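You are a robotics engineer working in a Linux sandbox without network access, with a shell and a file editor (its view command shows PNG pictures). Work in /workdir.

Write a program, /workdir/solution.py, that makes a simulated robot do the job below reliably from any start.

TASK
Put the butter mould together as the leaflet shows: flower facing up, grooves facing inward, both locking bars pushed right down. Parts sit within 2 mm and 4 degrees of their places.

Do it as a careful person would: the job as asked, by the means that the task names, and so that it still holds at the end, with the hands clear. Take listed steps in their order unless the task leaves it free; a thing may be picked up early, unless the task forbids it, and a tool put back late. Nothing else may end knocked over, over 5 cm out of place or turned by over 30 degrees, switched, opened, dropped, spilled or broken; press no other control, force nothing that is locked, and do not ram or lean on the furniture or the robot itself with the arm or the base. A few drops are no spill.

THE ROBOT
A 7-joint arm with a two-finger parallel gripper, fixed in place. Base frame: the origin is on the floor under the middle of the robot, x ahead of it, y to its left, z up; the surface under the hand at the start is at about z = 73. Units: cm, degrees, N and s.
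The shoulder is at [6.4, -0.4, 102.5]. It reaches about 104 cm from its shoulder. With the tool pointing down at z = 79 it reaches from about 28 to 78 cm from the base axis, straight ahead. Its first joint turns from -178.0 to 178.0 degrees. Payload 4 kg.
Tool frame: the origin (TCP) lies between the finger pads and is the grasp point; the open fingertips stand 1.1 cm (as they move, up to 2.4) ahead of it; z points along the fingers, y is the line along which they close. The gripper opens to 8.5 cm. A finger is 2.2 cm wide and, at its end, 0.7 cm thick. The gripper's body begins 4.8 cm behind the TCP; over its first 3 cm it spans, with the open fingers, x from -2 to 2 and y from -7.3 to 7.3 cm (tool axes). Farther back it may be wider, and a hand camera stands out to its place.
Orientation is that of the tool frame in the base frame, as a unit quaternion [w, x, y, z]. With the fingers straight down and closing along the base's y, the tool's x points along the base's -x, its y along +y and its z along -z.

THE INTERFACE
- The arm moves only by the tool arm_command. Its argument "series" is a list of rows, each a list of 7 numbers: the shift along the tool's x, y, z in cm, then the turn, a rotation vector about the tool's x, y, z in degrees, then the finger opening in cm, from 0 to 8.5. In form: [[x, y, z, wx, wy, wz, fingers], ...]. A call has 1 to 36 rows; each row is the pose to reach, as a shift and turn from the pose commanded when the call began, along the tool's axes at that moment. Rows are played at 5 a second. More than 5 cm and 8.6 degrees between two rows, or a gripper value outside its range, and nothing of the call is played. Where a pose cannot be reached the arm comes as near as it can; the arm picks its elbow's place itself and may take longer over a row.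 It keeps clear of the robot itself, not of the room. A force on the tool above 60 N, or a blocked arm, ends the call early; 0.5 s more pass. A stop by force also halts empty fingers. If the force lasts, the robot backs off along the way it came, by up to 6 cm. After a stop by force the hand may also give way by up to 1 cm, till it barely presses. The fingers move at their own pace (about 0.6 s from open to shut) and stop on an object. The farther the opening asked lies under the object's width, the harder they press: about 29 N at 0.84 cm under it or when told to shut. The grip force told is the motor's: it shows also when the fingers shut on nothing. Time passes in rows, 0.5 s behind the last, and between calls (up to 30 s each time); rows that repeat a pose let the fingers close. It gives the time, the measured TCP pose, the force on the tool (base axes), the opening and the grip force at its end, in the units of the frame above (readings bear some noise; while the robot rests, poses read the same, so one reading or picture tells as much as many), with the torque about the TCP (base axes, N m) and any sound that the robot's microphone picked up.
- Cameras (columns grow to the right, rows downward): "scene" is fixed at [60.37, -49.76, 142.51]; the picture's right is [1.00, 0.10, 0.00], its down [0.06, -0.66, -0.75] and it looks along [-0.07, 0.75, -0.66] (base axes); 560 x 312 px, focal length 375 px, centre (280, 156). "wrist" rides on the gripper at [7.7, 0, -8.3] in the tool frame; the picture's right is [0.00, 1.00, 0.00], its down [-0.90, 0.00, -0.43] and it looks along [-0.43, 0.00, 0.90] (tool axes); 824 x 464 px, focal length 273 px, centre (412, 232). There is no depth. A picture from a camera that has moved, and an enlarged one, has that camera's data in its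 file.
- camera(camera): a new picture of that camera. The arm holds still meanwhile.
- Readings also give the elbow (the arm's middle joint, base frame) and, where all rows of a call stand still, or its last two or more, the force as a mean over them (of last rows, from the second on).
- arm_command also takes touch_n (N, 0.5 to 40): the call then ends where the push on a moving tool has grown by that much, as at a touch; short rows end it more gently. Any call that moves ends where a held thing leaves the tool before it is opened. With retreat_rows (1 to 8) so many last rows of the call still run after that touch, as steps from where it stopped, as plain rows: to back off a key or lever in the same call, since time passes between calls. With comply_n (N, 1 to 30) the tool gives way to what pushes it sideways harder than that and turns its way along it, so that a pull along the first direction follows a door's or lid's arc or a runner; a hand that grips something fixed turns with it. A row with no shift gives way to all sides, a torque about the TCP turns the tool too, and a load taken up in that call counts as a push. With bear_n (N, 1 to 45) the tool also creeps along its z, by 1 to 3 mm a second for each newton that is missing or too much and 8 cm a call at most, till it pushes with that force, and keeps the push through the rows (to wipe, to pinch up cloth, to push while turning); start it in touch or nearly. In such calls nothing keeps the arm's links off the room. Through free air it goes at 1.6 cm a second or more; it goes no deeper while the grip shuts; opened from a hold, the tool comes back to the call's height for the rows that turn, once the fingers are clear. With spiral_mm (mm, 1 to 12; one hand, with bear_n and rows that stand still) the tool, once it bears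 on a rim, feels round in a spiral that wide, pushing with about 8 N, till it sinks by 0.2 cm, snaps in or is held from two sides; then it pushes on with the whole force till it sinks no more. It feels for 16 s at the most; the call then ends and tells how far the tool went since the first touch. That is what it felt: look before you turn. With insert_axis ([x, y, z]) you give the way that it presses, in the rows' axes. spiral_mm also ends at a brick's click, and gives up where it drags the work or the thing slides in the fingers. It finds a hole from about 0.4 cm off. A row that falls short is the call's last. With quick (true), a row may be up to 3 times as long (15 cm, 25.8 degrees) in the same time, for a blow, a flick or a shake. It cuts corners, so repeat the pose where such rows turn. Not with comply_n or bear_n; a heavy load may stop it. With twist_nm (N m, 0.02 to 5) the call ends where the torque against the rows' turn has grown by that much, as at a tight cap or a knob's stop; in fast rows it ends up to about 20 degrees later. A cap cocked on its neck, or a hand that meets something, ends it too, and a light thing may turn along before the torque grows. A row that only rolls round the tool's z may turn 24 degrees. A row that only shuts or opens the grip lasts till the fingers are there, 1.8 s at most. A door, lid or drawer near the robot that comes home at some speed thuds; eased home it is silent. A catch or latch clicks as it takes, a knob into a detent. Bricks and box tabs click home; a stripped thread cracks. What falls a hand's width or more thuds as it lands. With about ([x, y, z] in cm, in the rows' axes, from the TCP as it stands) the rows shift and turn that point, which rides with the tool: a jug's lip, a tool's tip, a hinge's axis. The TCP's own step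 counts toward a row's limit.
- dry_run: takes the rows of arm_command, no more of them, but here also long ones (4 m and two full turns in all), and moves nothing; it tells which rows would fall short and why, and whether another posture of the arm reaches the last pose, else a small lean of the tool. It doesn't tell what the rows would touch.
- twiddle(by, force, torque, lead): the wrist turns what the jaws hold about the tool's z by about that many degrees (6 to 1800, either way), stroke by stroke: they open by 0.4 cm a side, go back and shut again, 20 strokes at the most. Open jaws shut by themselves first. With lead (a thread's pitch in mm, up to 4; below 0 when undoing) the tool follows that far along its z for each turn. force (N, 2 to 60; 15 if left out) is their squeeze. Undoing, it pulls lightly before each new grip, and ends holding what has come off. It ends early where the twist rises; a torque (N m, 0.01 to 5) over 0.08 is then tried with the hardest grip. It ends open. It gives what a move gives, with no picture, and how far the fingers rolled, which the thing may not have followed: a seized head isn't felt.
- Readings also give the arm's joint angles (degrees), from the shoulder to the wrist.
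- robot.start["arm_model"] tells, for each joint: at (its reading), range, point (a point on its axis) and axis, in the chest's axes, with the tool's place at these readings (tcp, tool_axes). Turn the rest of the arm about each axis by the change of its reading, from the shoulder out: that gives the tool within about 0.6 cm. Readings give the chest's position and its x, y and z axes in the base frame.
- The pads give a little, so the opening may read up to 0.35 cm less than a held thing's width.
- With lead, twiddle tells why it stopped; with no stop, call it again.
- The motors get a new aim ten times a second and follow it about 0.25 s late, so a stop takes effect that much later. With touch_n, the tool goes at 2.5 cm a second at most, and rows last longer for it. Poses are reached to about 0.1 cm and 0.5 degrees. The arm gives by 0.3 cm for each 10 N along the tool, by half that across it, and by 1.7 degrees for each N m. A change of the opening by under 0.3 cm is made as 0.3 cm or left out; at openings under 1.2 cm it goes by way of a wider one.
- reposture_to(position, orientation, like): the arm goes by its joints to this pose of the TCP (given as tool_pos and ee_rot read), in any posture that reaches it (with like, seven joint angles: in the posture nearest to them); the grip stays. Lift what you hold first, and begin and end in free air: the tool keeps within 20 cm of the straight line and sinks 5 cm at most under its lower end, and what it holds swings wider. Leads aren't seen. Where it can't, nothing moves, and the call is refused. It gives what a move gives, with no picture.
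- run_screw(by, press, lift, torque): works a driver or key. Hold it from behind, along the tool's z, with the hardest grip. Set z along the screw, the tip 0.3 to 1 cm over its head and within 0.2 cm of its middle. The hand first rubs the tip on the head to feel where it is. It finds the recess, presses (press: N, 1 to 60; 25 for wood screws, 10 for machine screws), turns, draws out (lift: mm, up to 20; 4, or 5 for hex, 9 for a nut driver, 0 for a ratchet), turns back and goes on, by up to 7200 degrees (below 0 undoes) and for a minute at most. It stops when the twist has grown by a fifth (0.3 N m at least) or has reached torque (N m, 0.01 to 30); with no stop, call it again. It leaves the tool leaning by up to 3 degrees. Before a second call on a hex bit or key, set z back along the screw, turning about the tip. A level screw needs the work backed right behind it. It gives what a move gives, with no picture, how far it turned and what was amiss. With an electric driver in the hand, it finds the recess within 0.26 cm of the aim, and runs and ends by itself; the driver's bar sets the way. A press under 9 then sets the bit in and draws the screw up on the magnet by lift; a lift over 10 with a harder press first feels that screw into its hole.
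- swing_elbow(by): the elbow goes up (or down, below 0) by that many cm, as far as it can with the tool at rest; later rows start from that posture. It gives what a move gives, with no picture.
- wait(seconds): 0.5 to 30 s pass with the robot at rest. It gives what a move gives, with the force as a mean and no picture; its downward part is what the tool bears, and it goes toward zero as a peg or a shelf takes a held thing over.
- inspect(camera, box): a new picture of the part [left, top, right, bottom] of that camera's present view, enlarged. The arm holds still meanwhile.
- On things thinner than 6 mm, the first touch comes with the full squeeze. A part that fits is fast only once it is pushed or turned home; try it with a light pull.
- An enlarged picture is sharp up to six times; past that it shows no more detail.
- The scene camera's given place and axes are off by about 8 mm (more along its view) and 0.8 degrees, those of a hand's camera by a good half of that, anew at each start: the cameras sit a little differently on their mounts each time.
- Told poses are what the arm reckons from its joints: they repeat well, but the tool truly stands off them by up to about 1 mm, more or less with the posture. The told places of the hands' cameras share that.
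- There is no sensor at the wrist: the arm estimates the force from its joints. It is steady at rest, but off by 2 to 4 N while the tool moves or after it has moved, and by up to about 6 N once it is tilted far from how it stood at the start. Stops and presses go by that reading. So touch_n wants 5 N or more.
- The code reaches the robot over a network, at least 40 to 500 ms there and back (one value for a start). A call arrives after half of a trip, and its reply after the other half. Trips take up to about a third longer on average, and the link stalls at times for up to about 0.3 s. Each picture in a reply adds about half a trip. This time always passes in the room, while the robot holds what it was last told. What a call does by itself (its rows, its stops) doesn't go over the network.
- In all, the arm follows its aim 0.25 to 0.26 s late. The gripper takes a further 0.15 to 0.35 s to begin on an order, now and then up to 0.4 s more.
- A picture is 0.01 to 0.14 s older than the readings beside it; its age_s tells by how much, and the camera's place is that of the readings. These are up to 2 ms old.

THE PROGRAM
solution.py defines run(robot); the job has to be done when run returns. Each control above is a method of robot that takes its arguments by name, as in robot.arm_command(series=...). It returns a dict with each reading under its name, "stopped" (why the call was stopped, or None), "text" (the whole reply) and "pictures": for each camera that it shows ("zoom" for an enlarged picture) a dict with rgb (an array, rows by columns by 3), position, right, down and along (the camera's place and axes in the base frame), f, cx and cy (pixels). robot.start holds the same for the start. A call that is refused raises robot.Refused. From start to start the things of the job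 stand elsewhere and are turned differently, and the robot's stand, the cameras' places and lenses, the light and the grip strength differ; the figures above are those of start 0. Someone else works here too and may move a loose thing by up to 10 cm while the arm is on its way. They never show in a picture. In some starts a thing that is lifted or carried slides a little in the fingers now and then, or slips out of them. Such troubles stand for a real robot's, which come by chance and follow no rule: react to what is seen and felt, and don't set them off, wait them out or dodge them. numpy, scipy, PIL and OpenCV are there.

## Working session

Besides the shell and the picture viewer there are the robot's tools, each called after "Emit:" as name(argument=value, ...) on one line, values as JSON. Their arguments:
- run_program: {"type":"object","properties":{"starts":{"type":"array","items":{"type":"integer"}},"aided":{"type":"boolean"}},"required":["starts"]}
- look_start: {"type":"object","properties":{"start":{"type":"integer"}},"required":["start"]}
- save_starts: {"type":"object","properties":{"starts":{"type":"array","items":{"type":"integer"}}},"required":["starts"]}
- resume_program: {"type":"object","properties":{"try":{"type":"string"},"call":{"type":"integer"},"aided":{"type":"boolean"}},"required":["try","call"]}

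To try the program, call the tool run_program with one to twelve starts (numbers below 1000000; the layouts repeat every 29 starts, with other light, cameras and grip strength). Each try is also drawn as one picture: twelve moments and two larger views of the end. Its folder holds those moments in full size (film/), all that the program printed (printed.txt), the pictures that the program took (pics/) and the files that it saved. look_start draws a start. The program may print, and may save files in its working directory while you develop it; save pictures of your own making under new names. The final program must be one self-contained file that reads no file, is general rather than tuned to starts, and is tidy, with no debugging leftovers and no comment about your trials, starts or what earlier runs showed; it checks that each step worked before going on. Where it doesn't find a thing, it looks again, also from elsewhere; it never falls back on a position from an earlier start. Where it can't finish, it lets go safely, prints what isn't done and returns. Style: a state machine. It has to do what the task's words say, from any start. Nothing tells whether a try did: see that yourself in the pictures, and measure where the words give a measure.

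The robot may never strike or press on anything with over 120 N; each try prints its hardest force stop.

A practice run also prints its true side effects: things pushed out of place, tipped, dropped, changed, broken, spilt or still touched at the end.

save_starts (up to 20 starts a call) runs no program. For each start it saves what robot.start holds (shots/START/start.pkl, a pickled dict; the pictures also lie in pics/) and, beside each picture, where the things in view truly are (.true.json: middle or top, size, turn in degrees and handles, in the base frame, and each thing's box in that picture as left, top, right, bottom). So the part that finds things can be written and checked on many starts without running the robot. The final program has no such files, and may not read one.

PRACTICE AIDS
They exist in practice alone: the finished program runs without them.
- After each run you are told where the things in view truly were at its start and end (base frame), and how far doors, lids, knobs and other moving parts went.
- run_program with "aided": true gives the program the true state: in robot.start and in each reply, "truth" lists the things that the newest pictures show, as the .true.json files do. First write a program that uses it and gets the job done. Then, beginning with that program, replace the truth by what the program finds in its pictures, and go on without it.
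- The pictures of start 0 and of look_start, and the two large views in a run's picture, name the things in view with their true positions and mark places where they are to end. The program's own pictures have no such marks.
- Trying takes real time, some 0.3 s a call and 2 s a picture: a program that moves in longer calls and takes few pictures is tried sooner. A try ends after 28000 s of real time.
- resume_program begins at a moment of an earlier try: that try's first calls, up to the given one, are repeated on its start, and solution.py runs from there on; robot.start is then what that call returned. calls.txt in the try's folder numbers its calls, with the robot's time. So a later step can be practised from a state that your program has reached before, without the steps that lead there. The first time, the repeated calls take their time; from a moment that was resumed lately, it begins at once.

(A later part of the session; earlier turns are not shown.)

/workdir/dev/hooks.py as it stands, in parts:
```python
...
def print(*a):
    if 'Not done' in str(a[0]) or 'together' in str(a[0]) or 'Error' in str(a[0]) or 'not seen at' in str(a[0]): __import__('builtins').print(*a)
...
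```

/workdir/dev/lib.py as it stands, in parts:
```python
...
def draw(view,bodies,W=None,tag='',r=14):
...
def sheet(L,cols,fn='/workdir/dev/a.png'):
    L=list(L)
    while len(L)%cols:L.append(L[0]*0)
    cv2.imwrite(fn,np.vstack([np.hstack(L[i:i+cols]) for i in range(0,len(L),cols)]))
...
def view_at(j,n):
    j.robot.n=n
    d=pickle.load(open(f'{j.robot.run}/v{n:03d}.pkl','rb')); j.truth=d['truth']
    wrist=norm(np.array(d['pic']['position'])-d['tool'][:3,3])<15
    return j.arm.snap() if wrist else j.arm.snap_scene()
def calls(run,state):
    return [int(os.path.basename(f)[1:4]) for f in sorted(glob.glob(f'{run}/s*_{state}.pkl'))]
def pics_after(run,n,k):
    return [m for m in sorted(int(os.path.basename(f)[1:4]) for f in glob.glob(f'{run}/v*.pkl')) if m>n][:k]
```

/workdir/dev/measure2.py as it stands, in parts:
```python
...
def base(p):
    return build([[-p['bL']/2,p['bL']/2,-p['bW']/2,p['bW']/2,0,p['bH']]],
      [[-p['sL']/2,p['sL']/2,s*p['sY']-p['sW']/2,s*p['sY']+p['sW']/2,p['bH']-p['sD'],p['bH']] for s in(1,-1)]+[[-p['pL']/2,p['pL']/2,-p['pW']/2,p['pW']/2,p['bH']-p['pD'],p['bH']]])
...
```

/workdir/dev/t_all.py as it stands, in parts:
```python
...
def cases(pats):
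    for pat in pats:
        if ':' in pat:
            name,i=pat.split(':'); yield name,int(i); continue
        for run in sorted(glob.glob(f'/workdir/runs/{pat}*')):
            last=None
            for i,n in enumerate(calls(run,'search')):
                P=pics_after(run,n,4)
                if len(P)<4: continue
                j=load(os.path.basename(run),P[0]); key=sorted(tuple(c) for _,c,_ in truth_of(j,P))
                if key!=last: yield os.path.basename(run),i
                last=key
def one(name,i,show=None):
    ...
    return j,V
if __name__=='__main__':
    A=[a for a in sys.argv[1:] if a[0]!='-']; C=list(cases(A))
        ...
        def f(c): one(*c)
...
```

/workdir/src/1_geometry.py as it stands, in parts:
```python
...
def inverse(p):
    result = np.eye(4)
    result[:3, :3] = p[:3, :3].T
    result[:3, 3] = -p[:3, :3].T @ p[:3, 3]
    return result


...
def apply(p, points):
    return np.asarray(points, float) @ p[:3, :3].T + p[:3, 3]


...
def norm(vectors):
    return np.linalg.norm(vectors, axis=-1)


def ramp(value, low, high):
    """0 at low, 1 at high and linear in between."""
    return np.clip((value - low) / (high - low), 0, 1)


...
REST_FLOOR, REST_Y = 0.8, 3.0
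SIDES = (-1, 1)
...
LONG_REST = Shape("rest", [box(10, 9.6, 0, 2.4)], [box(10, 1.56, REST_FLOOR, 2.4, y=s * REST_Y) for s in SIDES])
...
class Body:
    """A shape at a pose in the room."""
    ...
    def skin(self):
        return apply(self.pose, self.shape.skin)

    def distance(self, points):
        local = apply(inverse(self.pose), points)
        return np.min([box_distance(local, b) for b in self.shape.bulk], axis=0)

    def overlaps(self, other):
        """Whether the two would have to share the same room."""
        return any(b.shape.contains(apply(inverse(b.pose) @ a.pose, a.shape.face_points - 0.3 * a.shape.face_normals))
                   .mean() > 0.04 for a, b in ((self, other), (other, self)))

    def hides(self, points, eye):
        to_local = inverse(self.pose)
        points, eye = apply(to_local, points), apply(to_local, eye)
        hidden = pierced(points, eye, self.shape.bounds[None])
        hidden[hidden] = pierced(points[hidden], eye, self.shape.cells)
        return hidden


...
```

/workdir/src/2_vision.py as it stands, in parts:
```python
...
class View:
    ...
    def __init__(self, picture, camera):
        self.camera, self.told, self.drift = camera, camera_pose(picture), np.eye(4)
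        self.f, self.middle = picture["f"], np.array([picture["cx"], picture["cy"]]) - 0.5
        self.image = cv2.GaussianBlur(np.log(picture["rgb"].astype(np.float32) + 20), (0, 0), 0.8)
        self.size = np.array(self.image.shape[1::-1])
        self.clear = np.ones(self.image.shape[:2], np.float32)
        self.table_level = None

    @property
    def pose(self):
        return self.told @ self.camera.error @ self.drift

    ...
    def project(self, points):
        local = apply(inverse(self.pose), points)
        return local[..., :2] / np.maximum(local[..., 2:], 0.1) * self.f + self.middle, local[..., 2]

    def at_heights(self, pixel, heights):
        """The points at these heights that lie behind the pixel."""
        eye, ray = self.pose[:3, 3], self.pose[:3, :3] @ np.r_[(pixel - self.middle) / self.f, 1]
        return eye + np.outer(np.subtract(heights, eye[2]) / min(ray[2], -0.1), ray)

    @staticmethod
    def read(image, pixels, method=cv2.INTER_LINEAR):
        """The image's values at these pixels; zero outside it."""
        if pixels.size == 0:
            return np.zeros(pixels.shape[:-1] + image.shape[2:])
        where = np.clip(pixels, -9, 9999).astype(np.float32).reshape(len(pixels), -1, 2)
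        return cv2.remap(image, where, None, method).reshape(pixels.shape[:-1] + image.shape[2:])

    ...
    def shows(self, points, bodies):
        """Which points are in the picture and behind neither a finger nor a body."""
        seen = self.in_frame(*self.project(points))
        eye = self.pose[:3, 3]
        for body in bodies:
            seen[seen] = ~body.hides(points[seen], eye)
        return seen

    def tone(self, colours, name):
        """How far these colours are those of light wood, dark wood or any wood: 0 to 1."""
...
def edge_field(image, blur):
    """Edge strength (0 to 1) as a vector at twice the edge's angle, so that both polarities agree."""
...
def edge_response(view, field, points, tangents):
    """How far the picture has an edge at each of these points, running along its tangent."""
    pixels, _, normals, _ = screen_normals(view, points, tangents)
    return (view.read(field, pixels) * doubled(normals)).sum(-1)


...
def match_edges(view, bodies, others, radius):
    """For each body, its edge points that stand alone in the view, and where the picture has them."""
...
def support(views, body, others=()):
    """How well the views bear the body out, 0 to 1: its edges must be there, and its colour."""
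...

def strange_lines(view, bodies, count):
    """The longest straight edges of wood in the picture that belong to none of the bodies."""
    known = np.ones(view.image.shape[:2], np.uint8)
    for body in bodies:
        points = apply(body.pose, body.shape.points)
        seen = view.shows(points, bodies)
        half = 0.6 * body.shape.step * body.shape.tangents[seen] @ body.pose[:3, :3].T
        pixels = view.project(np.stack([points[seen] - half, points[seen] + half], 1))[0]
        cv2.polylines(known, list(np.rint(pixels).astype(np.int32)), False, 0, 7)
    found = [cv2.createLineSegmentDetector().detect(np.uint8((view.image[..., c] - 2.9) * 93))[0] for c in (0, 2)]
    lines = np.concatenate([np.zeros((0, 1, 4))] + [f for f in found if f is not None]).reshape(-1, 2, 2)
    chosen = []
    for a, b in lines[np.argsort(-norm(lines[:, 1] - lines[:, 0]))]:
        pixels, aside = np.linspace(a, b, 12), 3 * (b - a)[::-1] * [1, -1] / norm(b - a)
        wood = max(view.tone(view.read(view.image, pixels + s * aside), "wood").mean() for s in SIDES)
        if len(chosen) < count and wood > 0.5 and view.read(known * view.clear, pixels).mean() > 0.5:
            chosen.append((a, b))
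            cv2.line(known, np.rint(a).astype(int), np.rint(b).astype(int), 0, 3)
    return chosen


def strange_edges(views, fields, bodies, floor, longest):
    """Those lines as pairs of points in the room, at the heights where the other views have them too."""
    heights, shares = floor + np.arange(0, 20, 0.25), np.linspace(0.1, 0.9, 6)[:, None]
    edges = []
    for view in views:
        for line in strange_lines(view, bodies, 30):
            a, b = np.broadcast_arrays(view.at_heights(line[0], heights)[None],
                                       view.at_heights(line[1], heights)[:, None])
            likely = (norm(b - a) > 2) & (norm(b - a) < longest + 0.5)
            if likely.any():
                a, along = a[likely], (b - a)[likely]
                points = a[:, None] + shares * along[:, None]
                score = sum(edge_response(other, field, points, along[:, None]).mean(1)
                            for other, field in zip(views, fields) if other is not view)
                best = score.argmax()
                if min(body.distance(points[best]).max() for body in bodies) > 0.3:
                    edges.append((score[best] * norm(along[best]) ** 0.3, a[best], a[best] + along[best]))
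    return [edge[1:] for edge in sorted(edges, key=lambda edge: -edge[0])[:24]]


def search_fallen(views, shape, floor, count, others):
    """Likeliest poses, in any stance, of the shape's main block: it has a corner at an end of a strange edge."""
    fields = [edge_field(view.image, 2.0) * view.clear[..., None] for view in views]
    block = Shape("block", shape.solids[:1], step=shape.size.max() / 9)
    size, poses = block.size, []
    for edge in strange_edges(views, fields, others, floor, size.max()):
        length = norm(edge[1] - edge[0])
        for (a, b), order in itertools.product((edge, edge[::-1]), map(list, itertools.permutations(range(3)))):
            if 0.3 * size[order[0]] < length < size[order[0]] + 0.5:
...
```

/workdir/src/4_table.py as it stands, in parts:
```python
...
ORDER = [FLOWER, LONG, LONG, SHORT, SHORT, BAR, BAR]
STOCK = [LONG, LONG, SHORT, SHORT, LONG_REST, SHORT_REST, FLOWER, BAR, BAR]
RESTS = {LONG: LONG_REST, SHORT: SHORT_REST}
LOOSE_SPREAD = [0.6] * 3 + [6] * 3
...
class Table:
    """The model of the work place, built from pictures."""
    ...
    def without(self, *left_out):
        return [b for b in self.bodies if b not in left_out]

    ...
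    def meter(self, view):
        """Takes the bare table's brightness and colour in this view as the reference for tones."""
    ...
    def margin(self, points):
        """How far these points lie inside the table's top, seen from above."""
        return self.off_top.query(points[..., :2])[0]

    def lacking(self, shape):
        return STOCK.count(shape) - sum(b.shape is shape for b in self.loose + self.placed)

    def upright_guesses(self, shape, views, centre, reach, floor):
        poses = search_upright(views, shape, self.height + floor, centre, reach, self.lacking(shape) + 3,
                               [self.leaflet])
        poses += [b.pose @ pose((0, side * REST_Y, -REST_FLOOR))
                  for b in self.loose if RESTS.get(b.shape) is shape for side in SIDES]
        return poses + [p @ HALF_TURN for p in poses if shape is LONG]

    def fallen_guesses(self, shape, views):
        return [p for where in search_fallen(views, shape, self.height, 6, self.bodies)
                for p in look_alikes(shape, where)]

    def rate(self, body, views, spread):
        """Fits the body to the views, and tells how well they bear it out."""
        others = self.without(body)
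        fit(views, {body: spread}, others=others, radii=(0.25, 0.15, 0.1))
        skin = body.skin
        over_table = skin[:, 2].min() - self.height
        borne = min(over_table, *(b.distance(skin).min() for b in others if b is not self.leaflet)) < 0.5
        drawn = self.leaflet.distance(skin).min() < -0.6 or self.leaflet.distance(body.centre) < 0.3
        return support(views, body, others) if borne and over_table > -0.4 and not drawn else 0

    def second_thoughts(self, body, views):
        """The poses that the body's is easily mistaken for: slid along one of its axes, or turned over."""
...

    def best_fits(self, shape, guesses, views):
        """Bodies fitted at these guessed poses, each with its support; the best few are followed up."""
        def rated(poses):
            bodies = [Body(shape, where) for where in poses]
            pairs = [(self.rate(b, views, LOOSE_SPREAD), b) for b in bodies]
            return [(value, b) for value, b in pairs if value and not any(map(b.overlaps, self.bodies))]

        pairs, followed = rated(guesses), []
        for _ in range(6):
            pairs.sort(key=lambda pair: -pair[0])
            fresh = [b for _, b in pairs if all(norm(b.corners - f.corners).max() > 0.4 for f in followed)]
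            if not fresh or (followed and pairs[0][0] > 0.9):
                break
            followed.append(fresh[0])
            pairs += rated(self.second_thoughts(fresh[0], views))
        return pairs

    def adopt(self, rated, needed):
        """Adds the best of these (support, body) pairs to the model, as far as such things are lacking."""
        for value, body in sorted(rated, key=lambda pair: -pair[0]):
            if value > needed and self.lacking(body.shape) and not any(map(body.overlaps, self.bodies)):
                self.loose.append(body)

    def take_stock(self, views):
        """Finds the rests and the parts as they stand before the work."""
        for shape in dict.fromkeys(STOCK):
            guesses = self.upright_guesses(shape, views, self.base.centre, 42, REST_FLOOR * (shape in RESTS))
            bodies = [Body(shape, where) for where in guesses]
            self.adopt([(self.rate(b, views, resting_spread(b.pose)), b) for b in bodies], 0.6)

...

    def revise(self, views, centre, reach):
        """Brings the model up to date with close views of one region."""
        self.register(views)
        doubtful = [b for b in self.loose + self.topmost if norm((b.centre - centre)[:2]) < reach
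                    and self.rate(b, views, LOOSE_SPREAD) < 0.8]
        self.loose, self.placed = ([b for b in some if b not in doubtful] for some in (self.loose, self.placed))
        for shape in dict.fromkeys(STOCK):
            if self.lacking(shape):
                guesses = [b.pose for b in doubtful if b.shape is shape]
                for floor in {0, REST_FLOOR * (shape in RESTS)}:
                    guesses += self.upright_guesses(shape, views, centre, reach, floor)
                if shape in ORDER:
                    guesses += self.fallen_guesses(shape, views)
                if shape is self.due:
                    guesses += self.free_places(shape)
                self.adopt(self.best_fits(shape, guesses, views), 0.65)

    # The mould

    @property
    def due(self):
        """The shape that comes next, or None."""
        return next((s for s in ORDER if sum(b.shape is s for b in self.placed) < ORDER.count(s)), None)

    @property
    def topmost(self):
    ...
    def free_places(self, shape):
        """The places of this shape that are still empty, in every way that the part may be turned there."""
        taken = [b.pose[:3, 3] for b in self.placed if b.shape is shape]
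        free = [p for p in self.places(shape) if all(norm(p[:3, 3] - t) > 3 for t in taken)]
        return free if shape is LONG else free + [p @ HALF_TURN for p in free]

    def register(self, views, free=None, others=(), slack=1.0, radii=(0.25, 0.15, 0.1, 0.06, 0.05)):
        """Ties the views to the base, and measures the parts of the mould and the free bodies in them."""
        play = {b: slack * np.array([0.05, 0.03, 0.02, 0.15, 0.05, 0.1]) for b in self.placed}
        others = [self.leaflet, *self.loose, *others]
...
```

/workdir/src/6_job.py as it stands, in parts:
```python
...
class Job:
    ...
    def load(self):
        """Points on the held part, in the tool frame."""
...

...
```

View /workdir/dev/a.png

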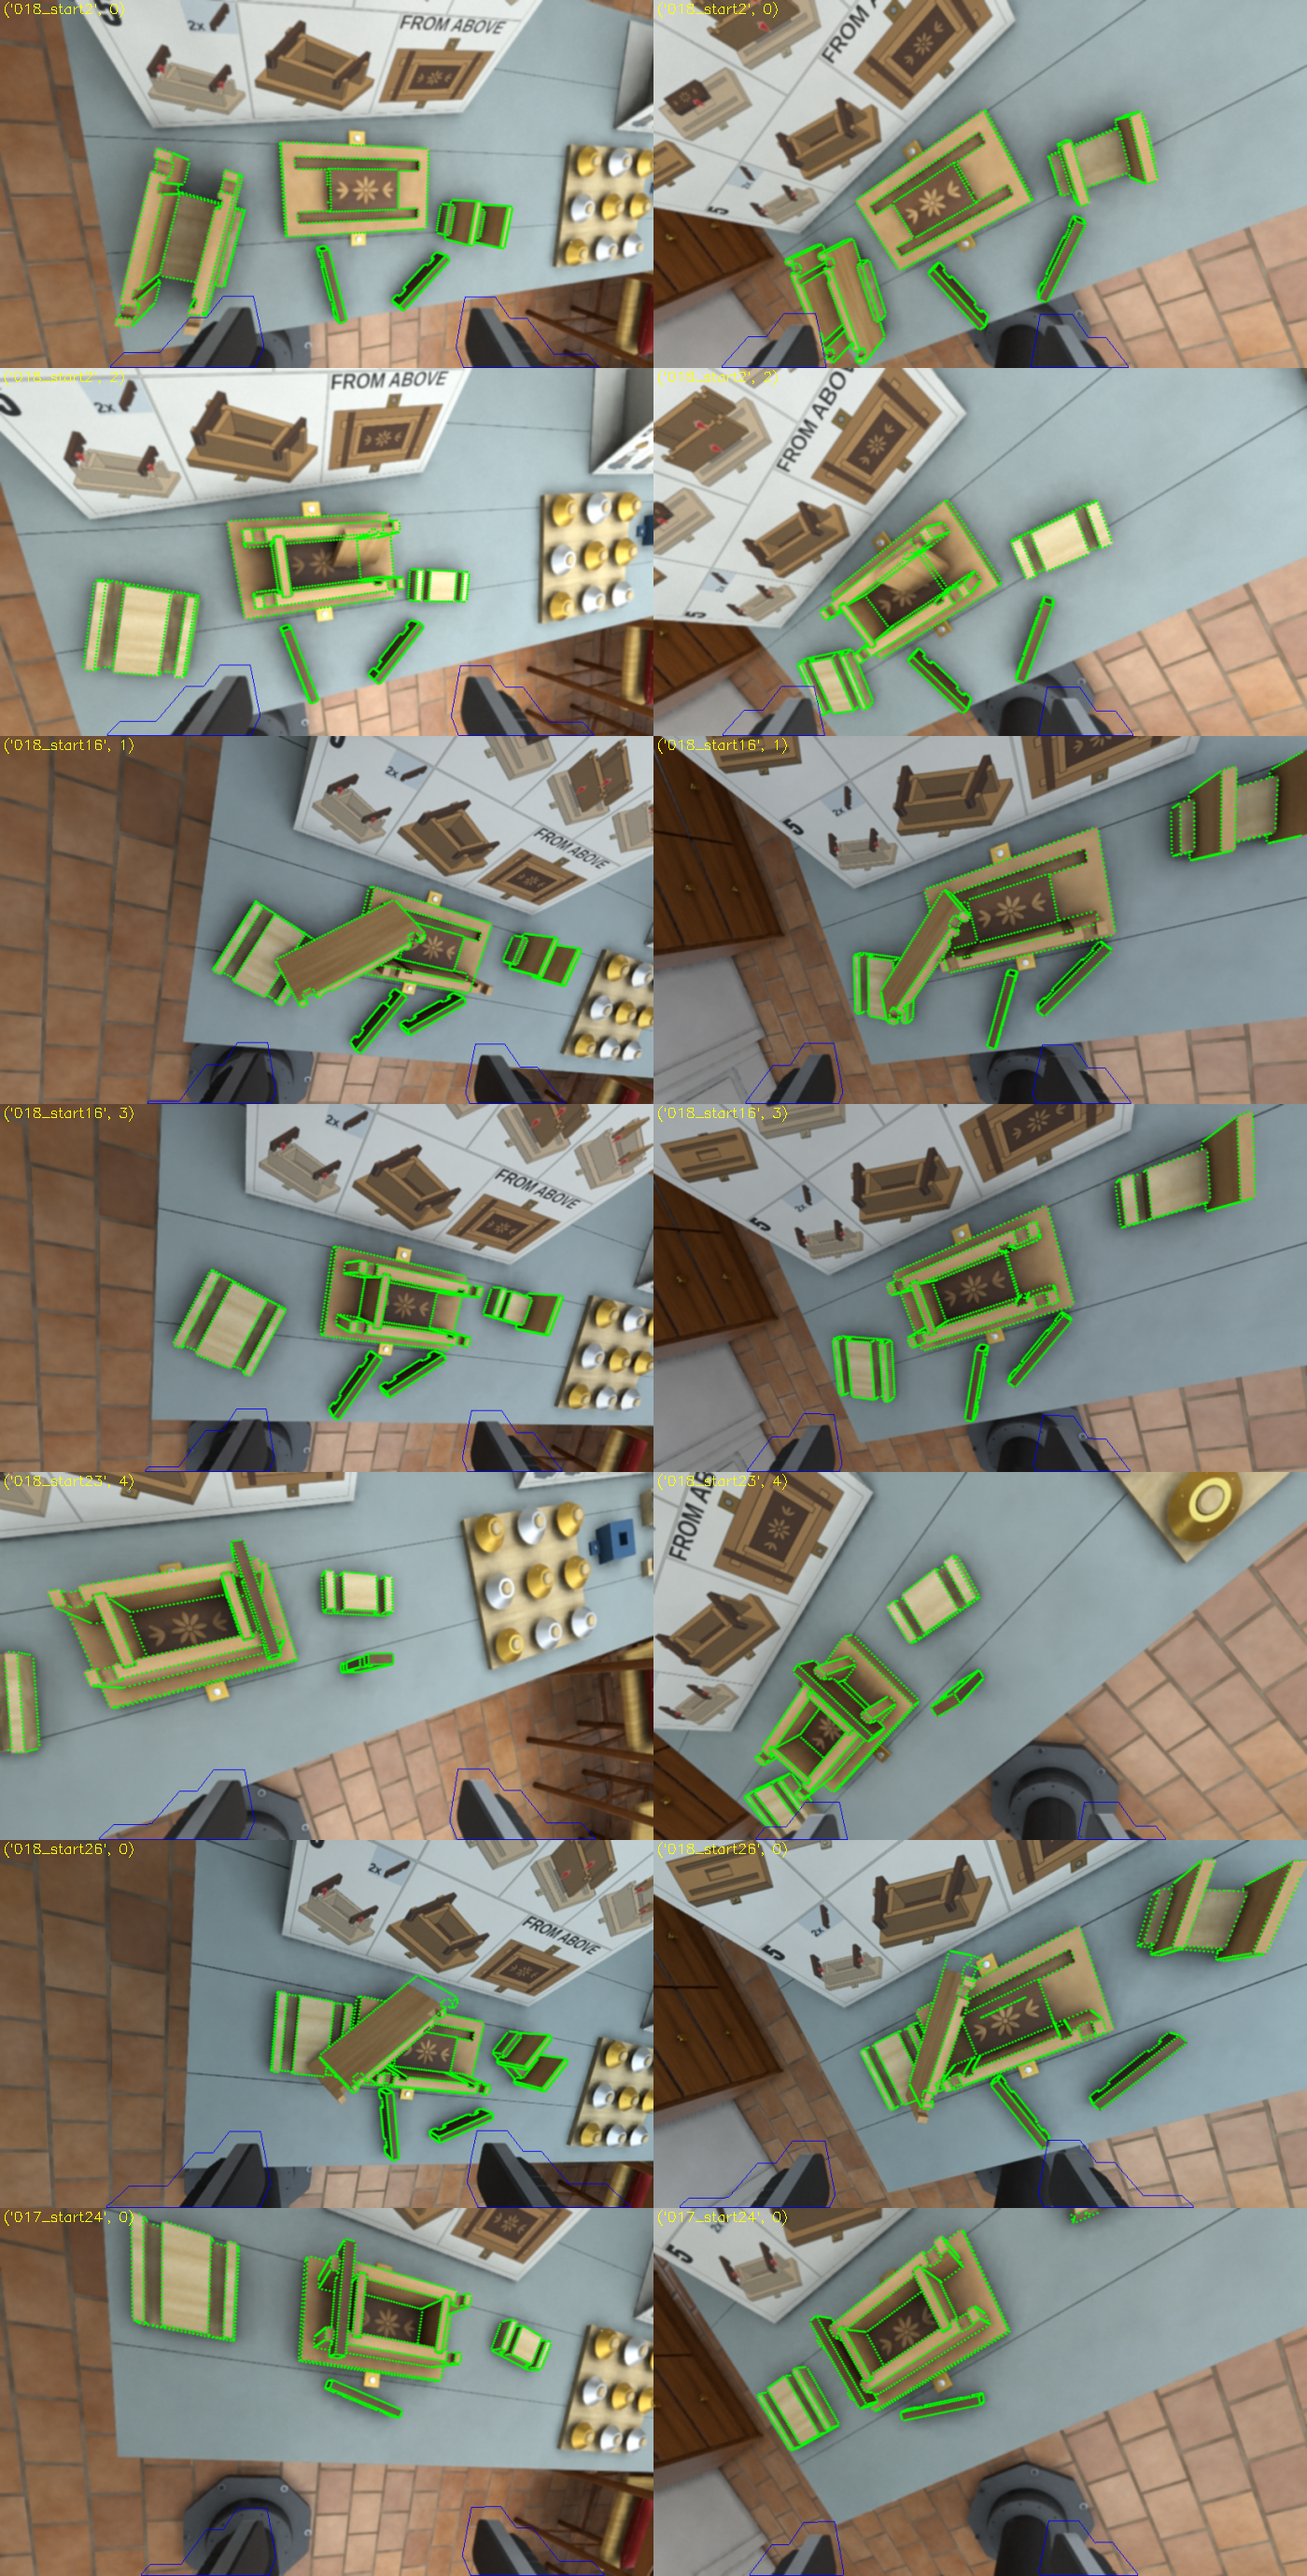

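```bash
cd /workdir && cat > dev/t_lines.py <<'E'
exec(open('/workdir/dev/t_all.py').read().split("if __name__")[0])
name,i=sys.argv[1].split(':'); run='/workdir/runs/'+name
n=calls(run,'search')[int(i)]; P=pics_after(run,n,4)
j=load(name,P[0]); t=j.table
V=[t.meter(view_at(j,m)) for m in P]; t.register(V)
fields=[edge_field(v.image,2.0)*v.clear[...,None] for v in V]
E=strange_edges(V,fields,t.bodies,t.height,7)
L=[]
for v in V:
    a=draw(v,[],824)
    for p,q in strange_lines(v,t.bodies,30): cv2.line(a,np.int32(p),np.int32(q),(0,0,255),1)
    for e in E:
        p,q=v.project(np.array(e))[0]; cv2.line(a,np.int32(p),np.int32(q),(0,255,0),1)
    L.append(a)
sheet(L,2)
for e in E: print(apply(inverse(t.base.pose),np.array(e)).round(1).tolist())
E
python dev/t_lines.py 018_start2:2
```

```text
[[-8.2, 14.4, 10.7], [-2.3, 14.0, 8.5]]
[[-10.6, 13.0, 8.3], [-4.3, 12.4, 7.0]]
[[-7.7, 14.2, 10.7], [-3.0, 13.8, 9.2]]
[[33.0, -19.8, 0.2], [37.2, -20.0, -0.0]]
[[26.2, -19.9, -0.0], [31.0, -19.8, 0.2]]
[[-20.2, 11.7, 7.8], [-16.7, 11.3, 7.0]]
[[5.0, 10.4, 6.7], [12.1, 11.0, 7.0]]
[[12.7, 15.6, 8.7], [5.7, 13.8, 10.7]]
[[6.8, -13.7, 13.0], [11.4, -11.3, 18.2]]
[[-23.7, -2.6, 13.5], [-23.5, 4.4, 13.8]]
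[[20.9, -19.6, 6.0], [21.0, -25.1, 5.7]]
[[-1.2, 5.9, 11.2], [-7.3, 5.0, 15.5]]
[[-4.2, 8.7, 11.7], [-11.0, 9.0, 14.8]]
[[-1.0, 10.8, 12.2], [-8.4, 11.4, 13.3]]
[[-0.2, 7.0, 19.7], [6.9, 6.1, 19.2]]
[[12.1, 14.1, 10.2], [4.7, 14.3, 9.0]]
[[25.4, -27.8, 6.0], [25.5, -22.4, 5.7]]
[[-11.1, 17.5, 17.0], [-7.0, 17.3, 15.2]]
[[-13.6, 0.4, 19.8], [-15.0, -4.9, 18.3]]
[[25.4, -22.6, 6.2], [25.8, -28.4, 5.5]]
[[-12.0, 16.9, 18.8], [-6.5, 16.4, 17.0]]
[[6.2, 6.5, 19.0], [0.1, 7.3, 19.7]]
[[-10.5, 18.0, 17.2], [-7.1, 17.8, 15.7]]
[[16.0, -25.3, 5.3], [16.1, -19.7, 5.0]]
```

View /workdir/dev/a.png

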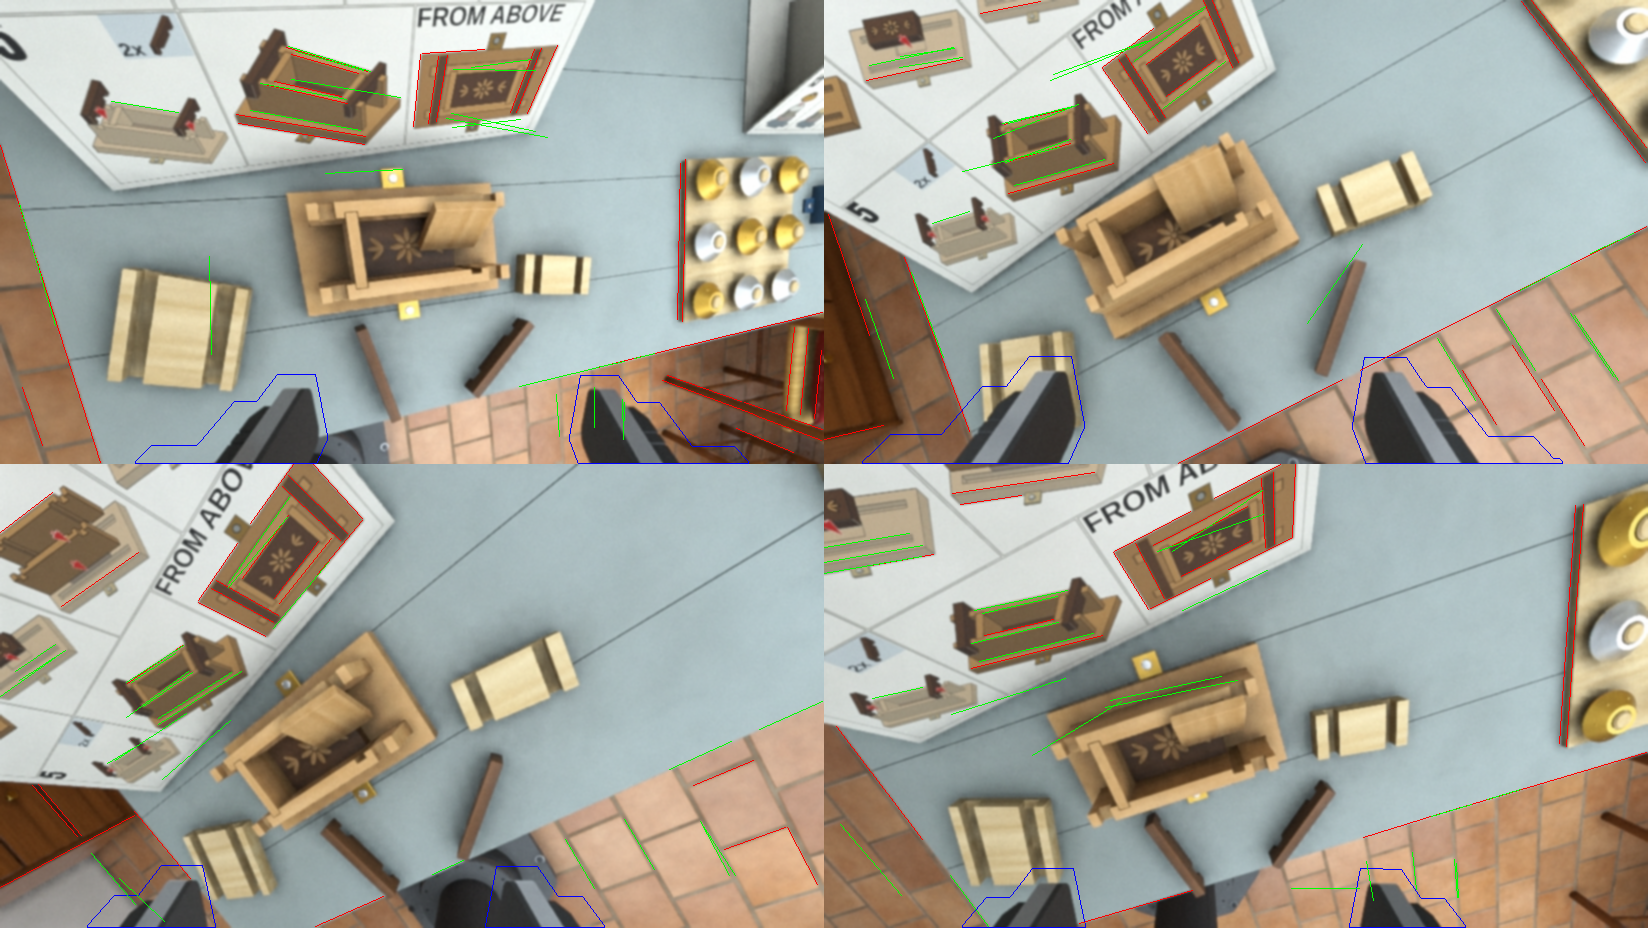

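```bash
cd /workdir && python - <<'E'
p='src/2_vision.py'; s=open(p).read()
a=s.index('def strange_lines'); b=s.index('def search_fallen')
s=s[:a]+'''def strange_lines(view, bodies, count):
    """The longest straight edges of wood over the table that belong to none of the bodies."""
    strange = view.over_table * np.uint8(view.clear)
    for body in bodies:
        points = apply(body.pose, body.shape.points)
        seen = view.shows(points, bodies)
        half = 0.6 * body.shape.step * body.shape.tangents[seen] @ body.pose[:3, :3].T
        pixels = view.project(np.stack([points[seen] - half, points[seen] + half], 1))[0]
        cv2.polylines(strange, list(np.rint(pixels).astype(np.int32)), False, 0, 5)
    detector = cv2.createLineSegmentDetector(quant=1.2)
    found = [detector.detect(np.uint8((view.image[..., c] - 2.9) * 93))[0] for c in (0, 2)]
    lines = np.concatenate([np.zeros((0, 1, 4))] + [f for f in found if f is not None]).reshape(-1, 2, 2)
    chosen = []
    for a, b in lines[np.argsort(-norm(lines[:, 1] - lines[:, 0]))]:
        pixels, aside = np.linspace(a, b, 12), 3 * (b - a)[::-1] * [1, -1] / norm(b - a)
        if len(chosen) < count and view.read(strange, pixels).mean() > 0.5 and max(
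                view.tone(view.read(view.image, pixels + s * aside), "wood").mean() for s in SIDES) > 0.5:
            chosen.append((a, b))
            cv2.line(strange, np.rint(a).astype(int), np.rint(b).astype(int), 0, 3)
    return chosen


def strange_edges(views, fields, bodies, floor, longest):
    """Those lines as pairs of points in the room, at the heights where the other views have them too."""
    heights, shares = floor + np.arange(0, 20, 0.25), np.linspace(0.1, 0.9, 6)[:, None]
    edges = []
    for view in views:
        for line in strange_lines(view, bodies, 20):
            a, b = np.broadcast_arrays(view.at_heights(line[0], heights)[None],
                                       view.at_heights(line[1], heights)[:, None])
            likely = (norm(b - a) > 1.5) & (norm(b - a) < longest + 0.5)
            if likely.any():
                a, along = a[likely], (b - a)[likely]
                points = a[:, None] + shares * along[:, None]
                score = sum(edge_response(other, field, points, along[:, None]).mean(1)
                            for other, field in zip(views, fields) if other is not view)
                best = score.argmax()
                if min(body.distance(points[best]).max() for body in bodies) > 0.3:
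                    edges.append((score[best] * norm(along[best]) ** 0.3, a[best], a[best] + along[best]))
    return [edge[1:] for edge in sorted(edges, key=lambda edge: -edge[0])[:24]]


'''+s[b:]
s=s.replace('''        self.table_level = None
''','''        self.table_level = self.over_table = None
''')
s=s.replace('''        """The points at these heights that lie behind the pixel."""
        eye, ray = self.pose[:3, 3], self.pose[:3, :3] @ np.r_[(pixel - self.middle) / self.f, 1]
        return eye + np.outer(np.subtract(heights, eye[2]) / min(ray[2], -0.1), ray)
''','''        """The points at these heights that lie behind these pixels."""
        eye, rays = self.pose[:3, 3], (pixels - self.middle) / self.f @ self.pose[:3, :2].T + self.pose[:3, 2]
        return eye + (np.subtract(heights, eye[2]) / np.minimum(rays[..., 2], -0.1))[..., None] * rays
''').replace('def at_heights(self, pixel, heights)','def at_heights(self, pixels, heights)')
open(p,'w').write(s)

p='src/4_table.py'; s=open(p).read()
a=s.index('    def best_fits'); b=s.index('    def adopt')
s=s[:a]+'''    def best_fits(self, shape, guesses, views):
        """Bodies fitted at these guessed poses, each with its support; the best few are followed up."""
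        def rated(poses):
            bodies = [Body(shape, where) for where in poses]
            pairs = [(self.rate(b, views, LOOSE_SPREAD), b) for b in bodies]
            return [(value, b) for value, b in pairs if value and not any(map(b.overlaps, self.bodies))]

        pairs, followed = rated(guesses), []
        for _ in range(6):
            pairs.sort(key=lambda pair: -pair[0])
            fresh = [b for _, b in pairs if all(norm(b.corners - f.corners).max() > 0.4 for f in followed)]
            if not fresh or (followed and pairs[0][0] > 0.9):
                break
            followed.append(fresh[0])
            pairs += rated(self.second_thoughts(fresh[0], views))
        return sorted(pairs, key=lambda pair: -pair[0])

'''+s[b:]
a=s.index('    def revise'); b=s.index('    # The mould')
s=s[:a]+'''    def revise(self, views, centre, reach):
        """Brings the model up to date with close views of one region."""
        self.register(views)
        for view in views:
            floor = view.at_heights(np.dstack(np.meshgrid(*map(np.arange, view.size))), self.height).reshape(-1, 3)
            over_table = (self.margin(floor) > 1.2) & ~self.leaflet.hides(floor, view.pose[:3, 3])
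            view.over_table = np.uint8(over_table).reshape(view.clear.shape)
        doubtful = [b for b in self.loose + self.topmost if norm((b.centre - centre)[:2]) < reach
                    and self.rate(b, views, LOOSE_SPREAD) < 0.8]
        self.loose, self.placed = ([b for b in some if b not in doubtful] for some in (self.loose, self.placed))
        for shape in STOCK:
            if self.lacking(shape):
                guesses = [b.pose for b in doubtful if b.shape is shape]
                for floor in {0, REST_FLOOR * (shape in RESTS)}:
                    guesses += self.upright_guesses(shape, views, centre, reach, floor)
                if shape in ORDER:
                    guesses += self.fallen_guesses(shape, views)
                if shape is self.due:
                    guesses += self.free_places(shape)
                self.adopt(self.best_fits(shape, guesses, views)[:1], 0.65)

'''+s[b:]
open(p,'w').write(s)
E
sed -i 's/t.register(V)$/t.revise(V,j.last_seen,0.1) if 0 else t.register(V)\nfor view in V:\n    floor = view.at_heights(np.dstack(np.meshgrid(*map(np.arange, view.size))), t.height).reshape(-1, 3)\n    view.over_table = np.uint8((t.margin(floor) > 1.2) \& ~t.leaflet.hides(floor, view.pose[:3, 3])).reshape(view.clear.shape)/; s/t.bodies,30/t.bodies,20/' dev/t_lines.py
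export OMP_NUM_THREADS=1 OPENBLAS_NUM_THREADS=1; python dev/t_lines.py 018_start2:2 | head -12; time python dev/t_all.py 016 017 018 | sort -V | grep '|\|ok\|FALSE\|MISS'
```

```text
[[1.5, 2.8, 10.2], [1.0, 0.2, 5.7]]
[[1.6, 3.1, 10.5], [1.0, 0.1, 5.5]]
[[1.4, 2.8, 9.7], [0.9, 0.3, 5.7]]
[[1.5, -2.3, 9.5], [6.2, -2.7, 9.7]]
[[2.7, 7.3, 14.2], [2.0, 8.4, 8.0]]
[[7.3, 3.3, 9.5], [1.7, 3.5, 9.5]]
[[7.5, 3.3, 9.2], [2.4, 3.5, 9.7]]
[[1.3, 3.3, 9.5], [1.1, 0.0, 6.0]]
[[7.3, 3.8, 12.0], [1.8, 3.7, 11.0]]
[[1.3, 0.0, 6.5], [7.1, -0.3, 5.5]]
[[-17.0, -7.2, 0.0], [-17.9, -10.8, 0.0]]
[[5.4, 6.3, 19.5], [3.4, 6.2, 19.5]]
016_start3:0 6s ok loc d0.1 s1.00 up[ 0. -1.  0.]
016_start3:1 6s ok loc d0.1 s0.99 up[-0.  1. -0.]
016_start7:0 6s ok flo d0.1 s0.90 up[ 0. -0.  1.]
017_start12:0 12s ok flo d0.1 s0.87 up[-0.  0.  1.]
017_start24:0 13s ok loc d0.2 s0.77 up[0. 0. 1.]
018_start2:0 7s ok flo d0.1 s0.97 up[-0.  0.  1.]
018_start2:1 40s MISSED lon [-18.8  -6.7   4.5] tilt 0
018_start2:2 6s ok end d0.2 s0.92 up[-0.9  0.5  0.1]
018_start2:7 6s ok loc d0.0 s0.99 up[-0.  1.  0.]
018_start14:0 6s ok flo d0.2 s1.00 up[-0.  0.  1.]
018_start14:1 7s ok loc d0.2 s0.97 up[ 0.   0.4 -0.9]
018_start16:0 27s ok lon d0.3 s0.81 up[0.  0.1 1. ]
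018_start16:1 23s ok lon d0.1 s0.98 up[ 0.  -0.6  0.8] | ok lon d0.1 s0.95 up[0.  0.1 1. ]
018_start16:2 10s ok lon d0.1 s0.97 up[-0. -0.  1.]
018_start16:3 6s ok end d0.1 s1.00 up[ 0. -0.  1.]
018_start23:0 6s ok flo d0.1 s0.95 up[-0.  0.  1.]
018_start23:1 6s ok end d0.1 s1.00 up[0. 1. 0.]
018_start23:3 6s ok loc d0.1 s0.99 up[-0.  1.  0.]
018_start23:4 12s ok loc d0.2 s0.73 up[ 1. -0. -0.]
018_start26:0 20s ok lon d0.1 s0.98 up[ 0.  -0.6  0.8] | ok lon d0.2 s0.97 up[0.  0.1 1. ]
018_start26:4 6s ok end d0.1 s1.00 up[0. 0. 1.]
018_start26:5 6s ok loc d0.1 s0.96 up[0. 0. 1.]
real	2m19.697s
user	4m27.119s
sys	0m3.095s
```

View /workdir/dev/a.png

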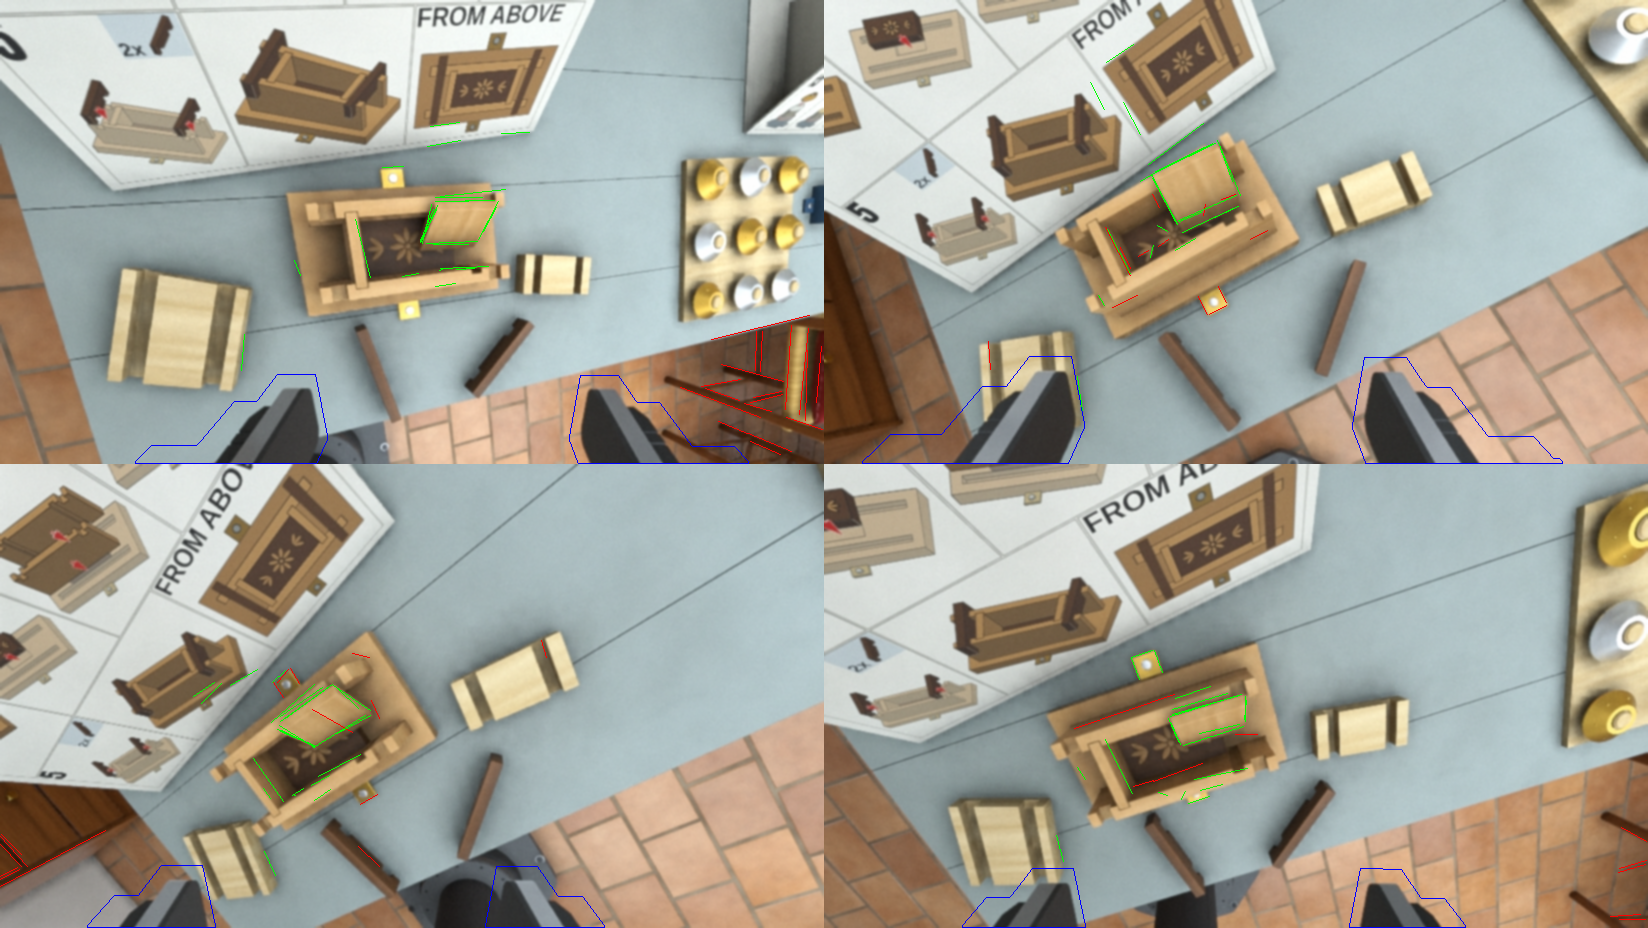

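```bash
cd /workdir && cat > dev/t_dbg.py <<'E'
exec(open('/workdir/dev/t_all.py').read().split("if __name__")[0])
_bf=Table.best_fits
def bf(self,shape,guesses,views):
    print(shape.name,len(guesses),'model:',[b.shape.name[:3] for b in self.loose])
    R=[]
    for g in guesses:
        b=Body(shape,g); v=self.rate(b,views,LOOSE_SPREAD); R.append((support(views,b,self.without(b)),v,b))
    for s,v,b in sorted(R,key=lambda r:-r[0])[:5]: print('   ',round(s,2),round(v,2),apply(inverse(self.base.pose),b.centre),b.pose[2,:3],[o.shape.name for o in self.bodies if b.overlaps(o)])
    return _bf(self,shape,guesses,views)
Table.best_fits=bf
L=[]
for c in cases(sys.argv[1:]):
    j,V=one(*c); L+=[draw(V[k],j.table.without(j.table.leaflet),700) for k in (0,2)]
sheet(L,2)
E
python dev/t_dbg.py 018_start2:1 018_start16:0
```

```text
long board 42 model: ['lon', 'end', 'end', 'res', 'loc', 'loc']
    0.94 0.94 [-24.47  -4.7    4.4 ] [-0. -0.  1.] ['long board']
    0.94 0.94 [-24.48  -4.69   4.32] [-0. -0.  1.] ['long board']
    0.92 0 [-18.79  -6.63   4.35] [ 0. -0.  1.] []
    0.92 0 [-18.8   -6.64   4.39] [ 0. -0.  1.] []
    0.89 0.89 [-24.47  -4.69   4.32] [0. 0. 1.] ['long board']
long board 42 model: ['lon', 'end', 'end', 'res', 'loc', 'loc']
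    0.94 0.94 [-24.47  -4.7    4.4 ] [-0. -0.  1.] ['long board']
    0.94 0.94 [-24.48  -4.69   4.32] [-0. -0.  1.] ['long board']
    0.92 0 [-18.79  -6.63   4.35] [ 0. -0.  1.] []
    0.92 0 [-18.8   -6.64   4.39] [ 0. -0.  1.] []
    0.89 0.89 [-24.47  -4.69   4.32] [0. 0. 1.] ['long board']
rest 7 model: ['lon', 'end', 'end', 'res', 'loc', 'loc']
    0.76 0.76 [-21.61  -5.67   1.29] [-0.01  0.04  1.  ] []
    0.72 0.72 [-21.61  -5.67   1.26] [ 0.01 -0.03  1.  ] []
    0.67 0.67 [-21.64  -5.66   1.21] [-0.    0.01  1.  ] []
    0.52 0 [-5.55 -0.54  1.03] [-0.03  0.03  1.  ] ['base', 'flower block']
    0.17 0.17 [-7.99  0.8   1.41] [ 0.05 -0.01  1.  ] ['base']
018_start2:1 49s MISSED lon [-18.8  -6.7   4.5] tilt 0
long board 42 model: ['lon', 'end', 'end', 'res', 'loc', 'loc']
    0.95 0 [-19.41  -7.06   4.39] [0. 0. 1.] []
    0.95 0 [-19.42  -7.06   4.39] [0. 0. 1.] []
    0.93 0.93 [-25.05  -5.02   4.41] [ 0. -0.  1.] ['long board']
    0.93 0.93 [-25.05  -5.03   4.39] [ 0. -0.  1.] ['long board']
    0.85 0.85 [-25.05  -5.03   4.41] [-0.  0.  1.] ['long board']
rest 9 model: ['lon', 'end', 'end', 'res', 'loc', 'loc', 'lon']
    0.71 0.71 [-22.24  -6.09   1.19] [0.   0.01 1.  ] []
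    0.7 0.7 [-22.24  -6.09   1.19] [-0.   -0.01  1.  ] []
    0.68 0.68 [-22.24  -6.09   1.23] [ 0.   -0.02  1.  ] []
    0.66 0 [-22.35  -6.06   1.04] [0.01 0.06 1.  ] []
    0.43 0 [-5.52 -0.8   1.06] [-0.02  0.04  1.  ] ['base', 'flower block']
018_start16:0 30s ok lon d0.3 s0.81 up[0.  0.1 1. ]
```

```bash
cd /workdir && python - <<'E'
p='src/4_table.py'; s=open(p).read()
s=s.replace('''        skin = body.skin
        over_table = skin[:, 2].min() - self.height
        borne = min(over_table, *(b.distance(skin).min() for b in others if b is not self.leaflet)) < 0.5
        drawn = self.leaflet.distance(skin).min() < -0.6 or self.leaflet.distance(body.centre) < 0.3
        return support(views, body, others) if borne and over_table > -0.4 and not drawn else 0
''','''        skin = body.skin
        lowest = skin[:, 2].min() - self.height
        afloat = lowest > LONG_REST.size[2] + 0.4 and all(b.distance(skin).min() > 0.5 for b in self.placed + self.loose
                                                          if b is not body)
        drawn = self.leaflet.distance(skin).min() < -0.6 or self.leaflet.distance(body.centre) < 0.3
        return 0 if lowest < -0.4 or afloat or drawn else support(views, body, others)
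''')
s=s.replace('''        for shape in STOCK:
            if self.lacking(shape):
                guesses''','''        for shape in dict.fromkeys(STOCK):
            for lacking in range(self.lacking(shape), 0, -1):
                guesses''')
s=s.replace('''[:1], 0.65)
''','''[:1], 0.65)
                if self.lacking(shape) == lacking:
                    break
''')
s=s.replace('''        return self.off_top.query(points[..., :2])[0]''','''        charted = 50 - abs(apply(inverse(self.base.pose), points)[..., :2]).max(-1)
        return np.minimum(self.off_top.query(points[..., :2])[0], charted)''')
open(p,'w').write(s)
E
cat > dev/t_tone.py <<'E'
exec(open('/workdir/dev/t_all.py').read().split("if __name__")[0])
for c in cases(sys.argv[1:]):
    j,V=one(*c); t=j.table; body=t.loose[-1]; others=t.without(body)
    for view in V:
        m=match_edges(view,[body],others,0.1)
        e=np.concatenate([ramp(s,0.012,0.04)*ramp(abs(o)-0.03*sc,1.2,0.5) for _,_,_,_,o,s,sc in m])
        points = apply(body.pose, body.shape.face_points)
        seen = view.shows(points, [body] + list(others))
        colours = view.read(view.image, view.project(points[seen])[0])
        up = body.shape.face_normals[seen] @ body.pose[2, :3] > 0.7
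        print('  edges',len(e),e.mean().round(2),'up',up.sum(),view.tone(colours[up],body.shape.tone).mean().round(2),view.tone(colours[up],'wood').mean().round(2),'side',(~up).sum(),view.tone(colours[~up],'wood').mean().round(2), 'd',(-np.diff(colours)).mean(0),view.camera.cast, (colours[:,1]-view.table_level).mean().round(2))
E
python dev/t_tone.py 017_start24:0 018_start23:4 017_start12:0 018_start2:1
```

```text
017_start24:0 13s ok loc d0.2 s0.77 up[0. 0. 1.]
  edges 76 0.99 up 66 0.99 0.99 side 138 0.38 d [0.1  0.09] [-0.09 -0.01] -0.55
  edges 110 1.0 up 66 1.0 1.0 side 120 0.57 d [0.13 0.12] [-0.09 -0.01] -0.62
  edges 77 0.99 up 66 1.0 1.0 side 138 0.33 d [0.1  0.11] [-0.09 -0.01] -0.62
  edges 122 1.0 up 66 1.0 1.0 side 122 0.62 d [0.13 0.12] [-0.09 -0.01] -0.8
018_start23:4 13s ok loc d0.2 s0.74 up[ 1. -0.  0.]
  edges 95 0.95 up 24 1.0 1.0 side 168 0.53 d [0.1 0.1] [-0.09 -0.01] -0.63
  edges 122 0.98 up 24 1.0 1.0 side 186 0.67 d [0.14 0.14] [-0.09 -0.01] -0.66
  edges 97 0.97 up 18 1.0 1.0 side 186 0.57 d [0.11 0.11] [-0.09 -0.01] -0.58
  edges 71 0.92 up 22 1.0 1.0 side 169 0.64 d [0.1  0.11] [-0.09 -0.01] -0.66
017_start12:0 14s ok flo d0.1 s0.86 up[-0.  0.  1.]
  edges 109 0.99 up 112 0.84 1.0 side 46 0.74 d [0.11 0.18] [-0.16 -0.02] -0.58
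  edges 68 1.0 up 112 0.84 1.0 side 66 0.49 d [0.1  0.17] [-0.16 -0.02] -0.52
  edges 37 1.0 up 112 0.84 1.0 side 66 0.34 d [0.09 0.16] [-0.16 -0.02] -0.46
  edges 37 1.0 up 112 0.84 1.0 side 66 0.17 d [0.07 0.14] [-0.16 -0.02] -0.48
018_start2:1 19s ok lon d0.1 s0.97 up[-0.  0.  1.]
  edges 98 0.78 up 91 0.25 1.0 side 65 0.86 d [0.09 0.21] [-0.08 -0.01] -0.62
  edges 82 1.0 up 104 0.6 1.0 side 60 0.98 d [0.11 0.24] [-0.08 -0.01] -0.39
  edges 121 1.0 up 65 0.92 1.0 side 58 0.83 d [0.09 0.23] [-0.08 -0.01] -0.17
  edges 109 0.92 up 104 0.57 1.0 side 44 0.88 d [0.11 0.24] [-0.08 -0.01] -0.44
```

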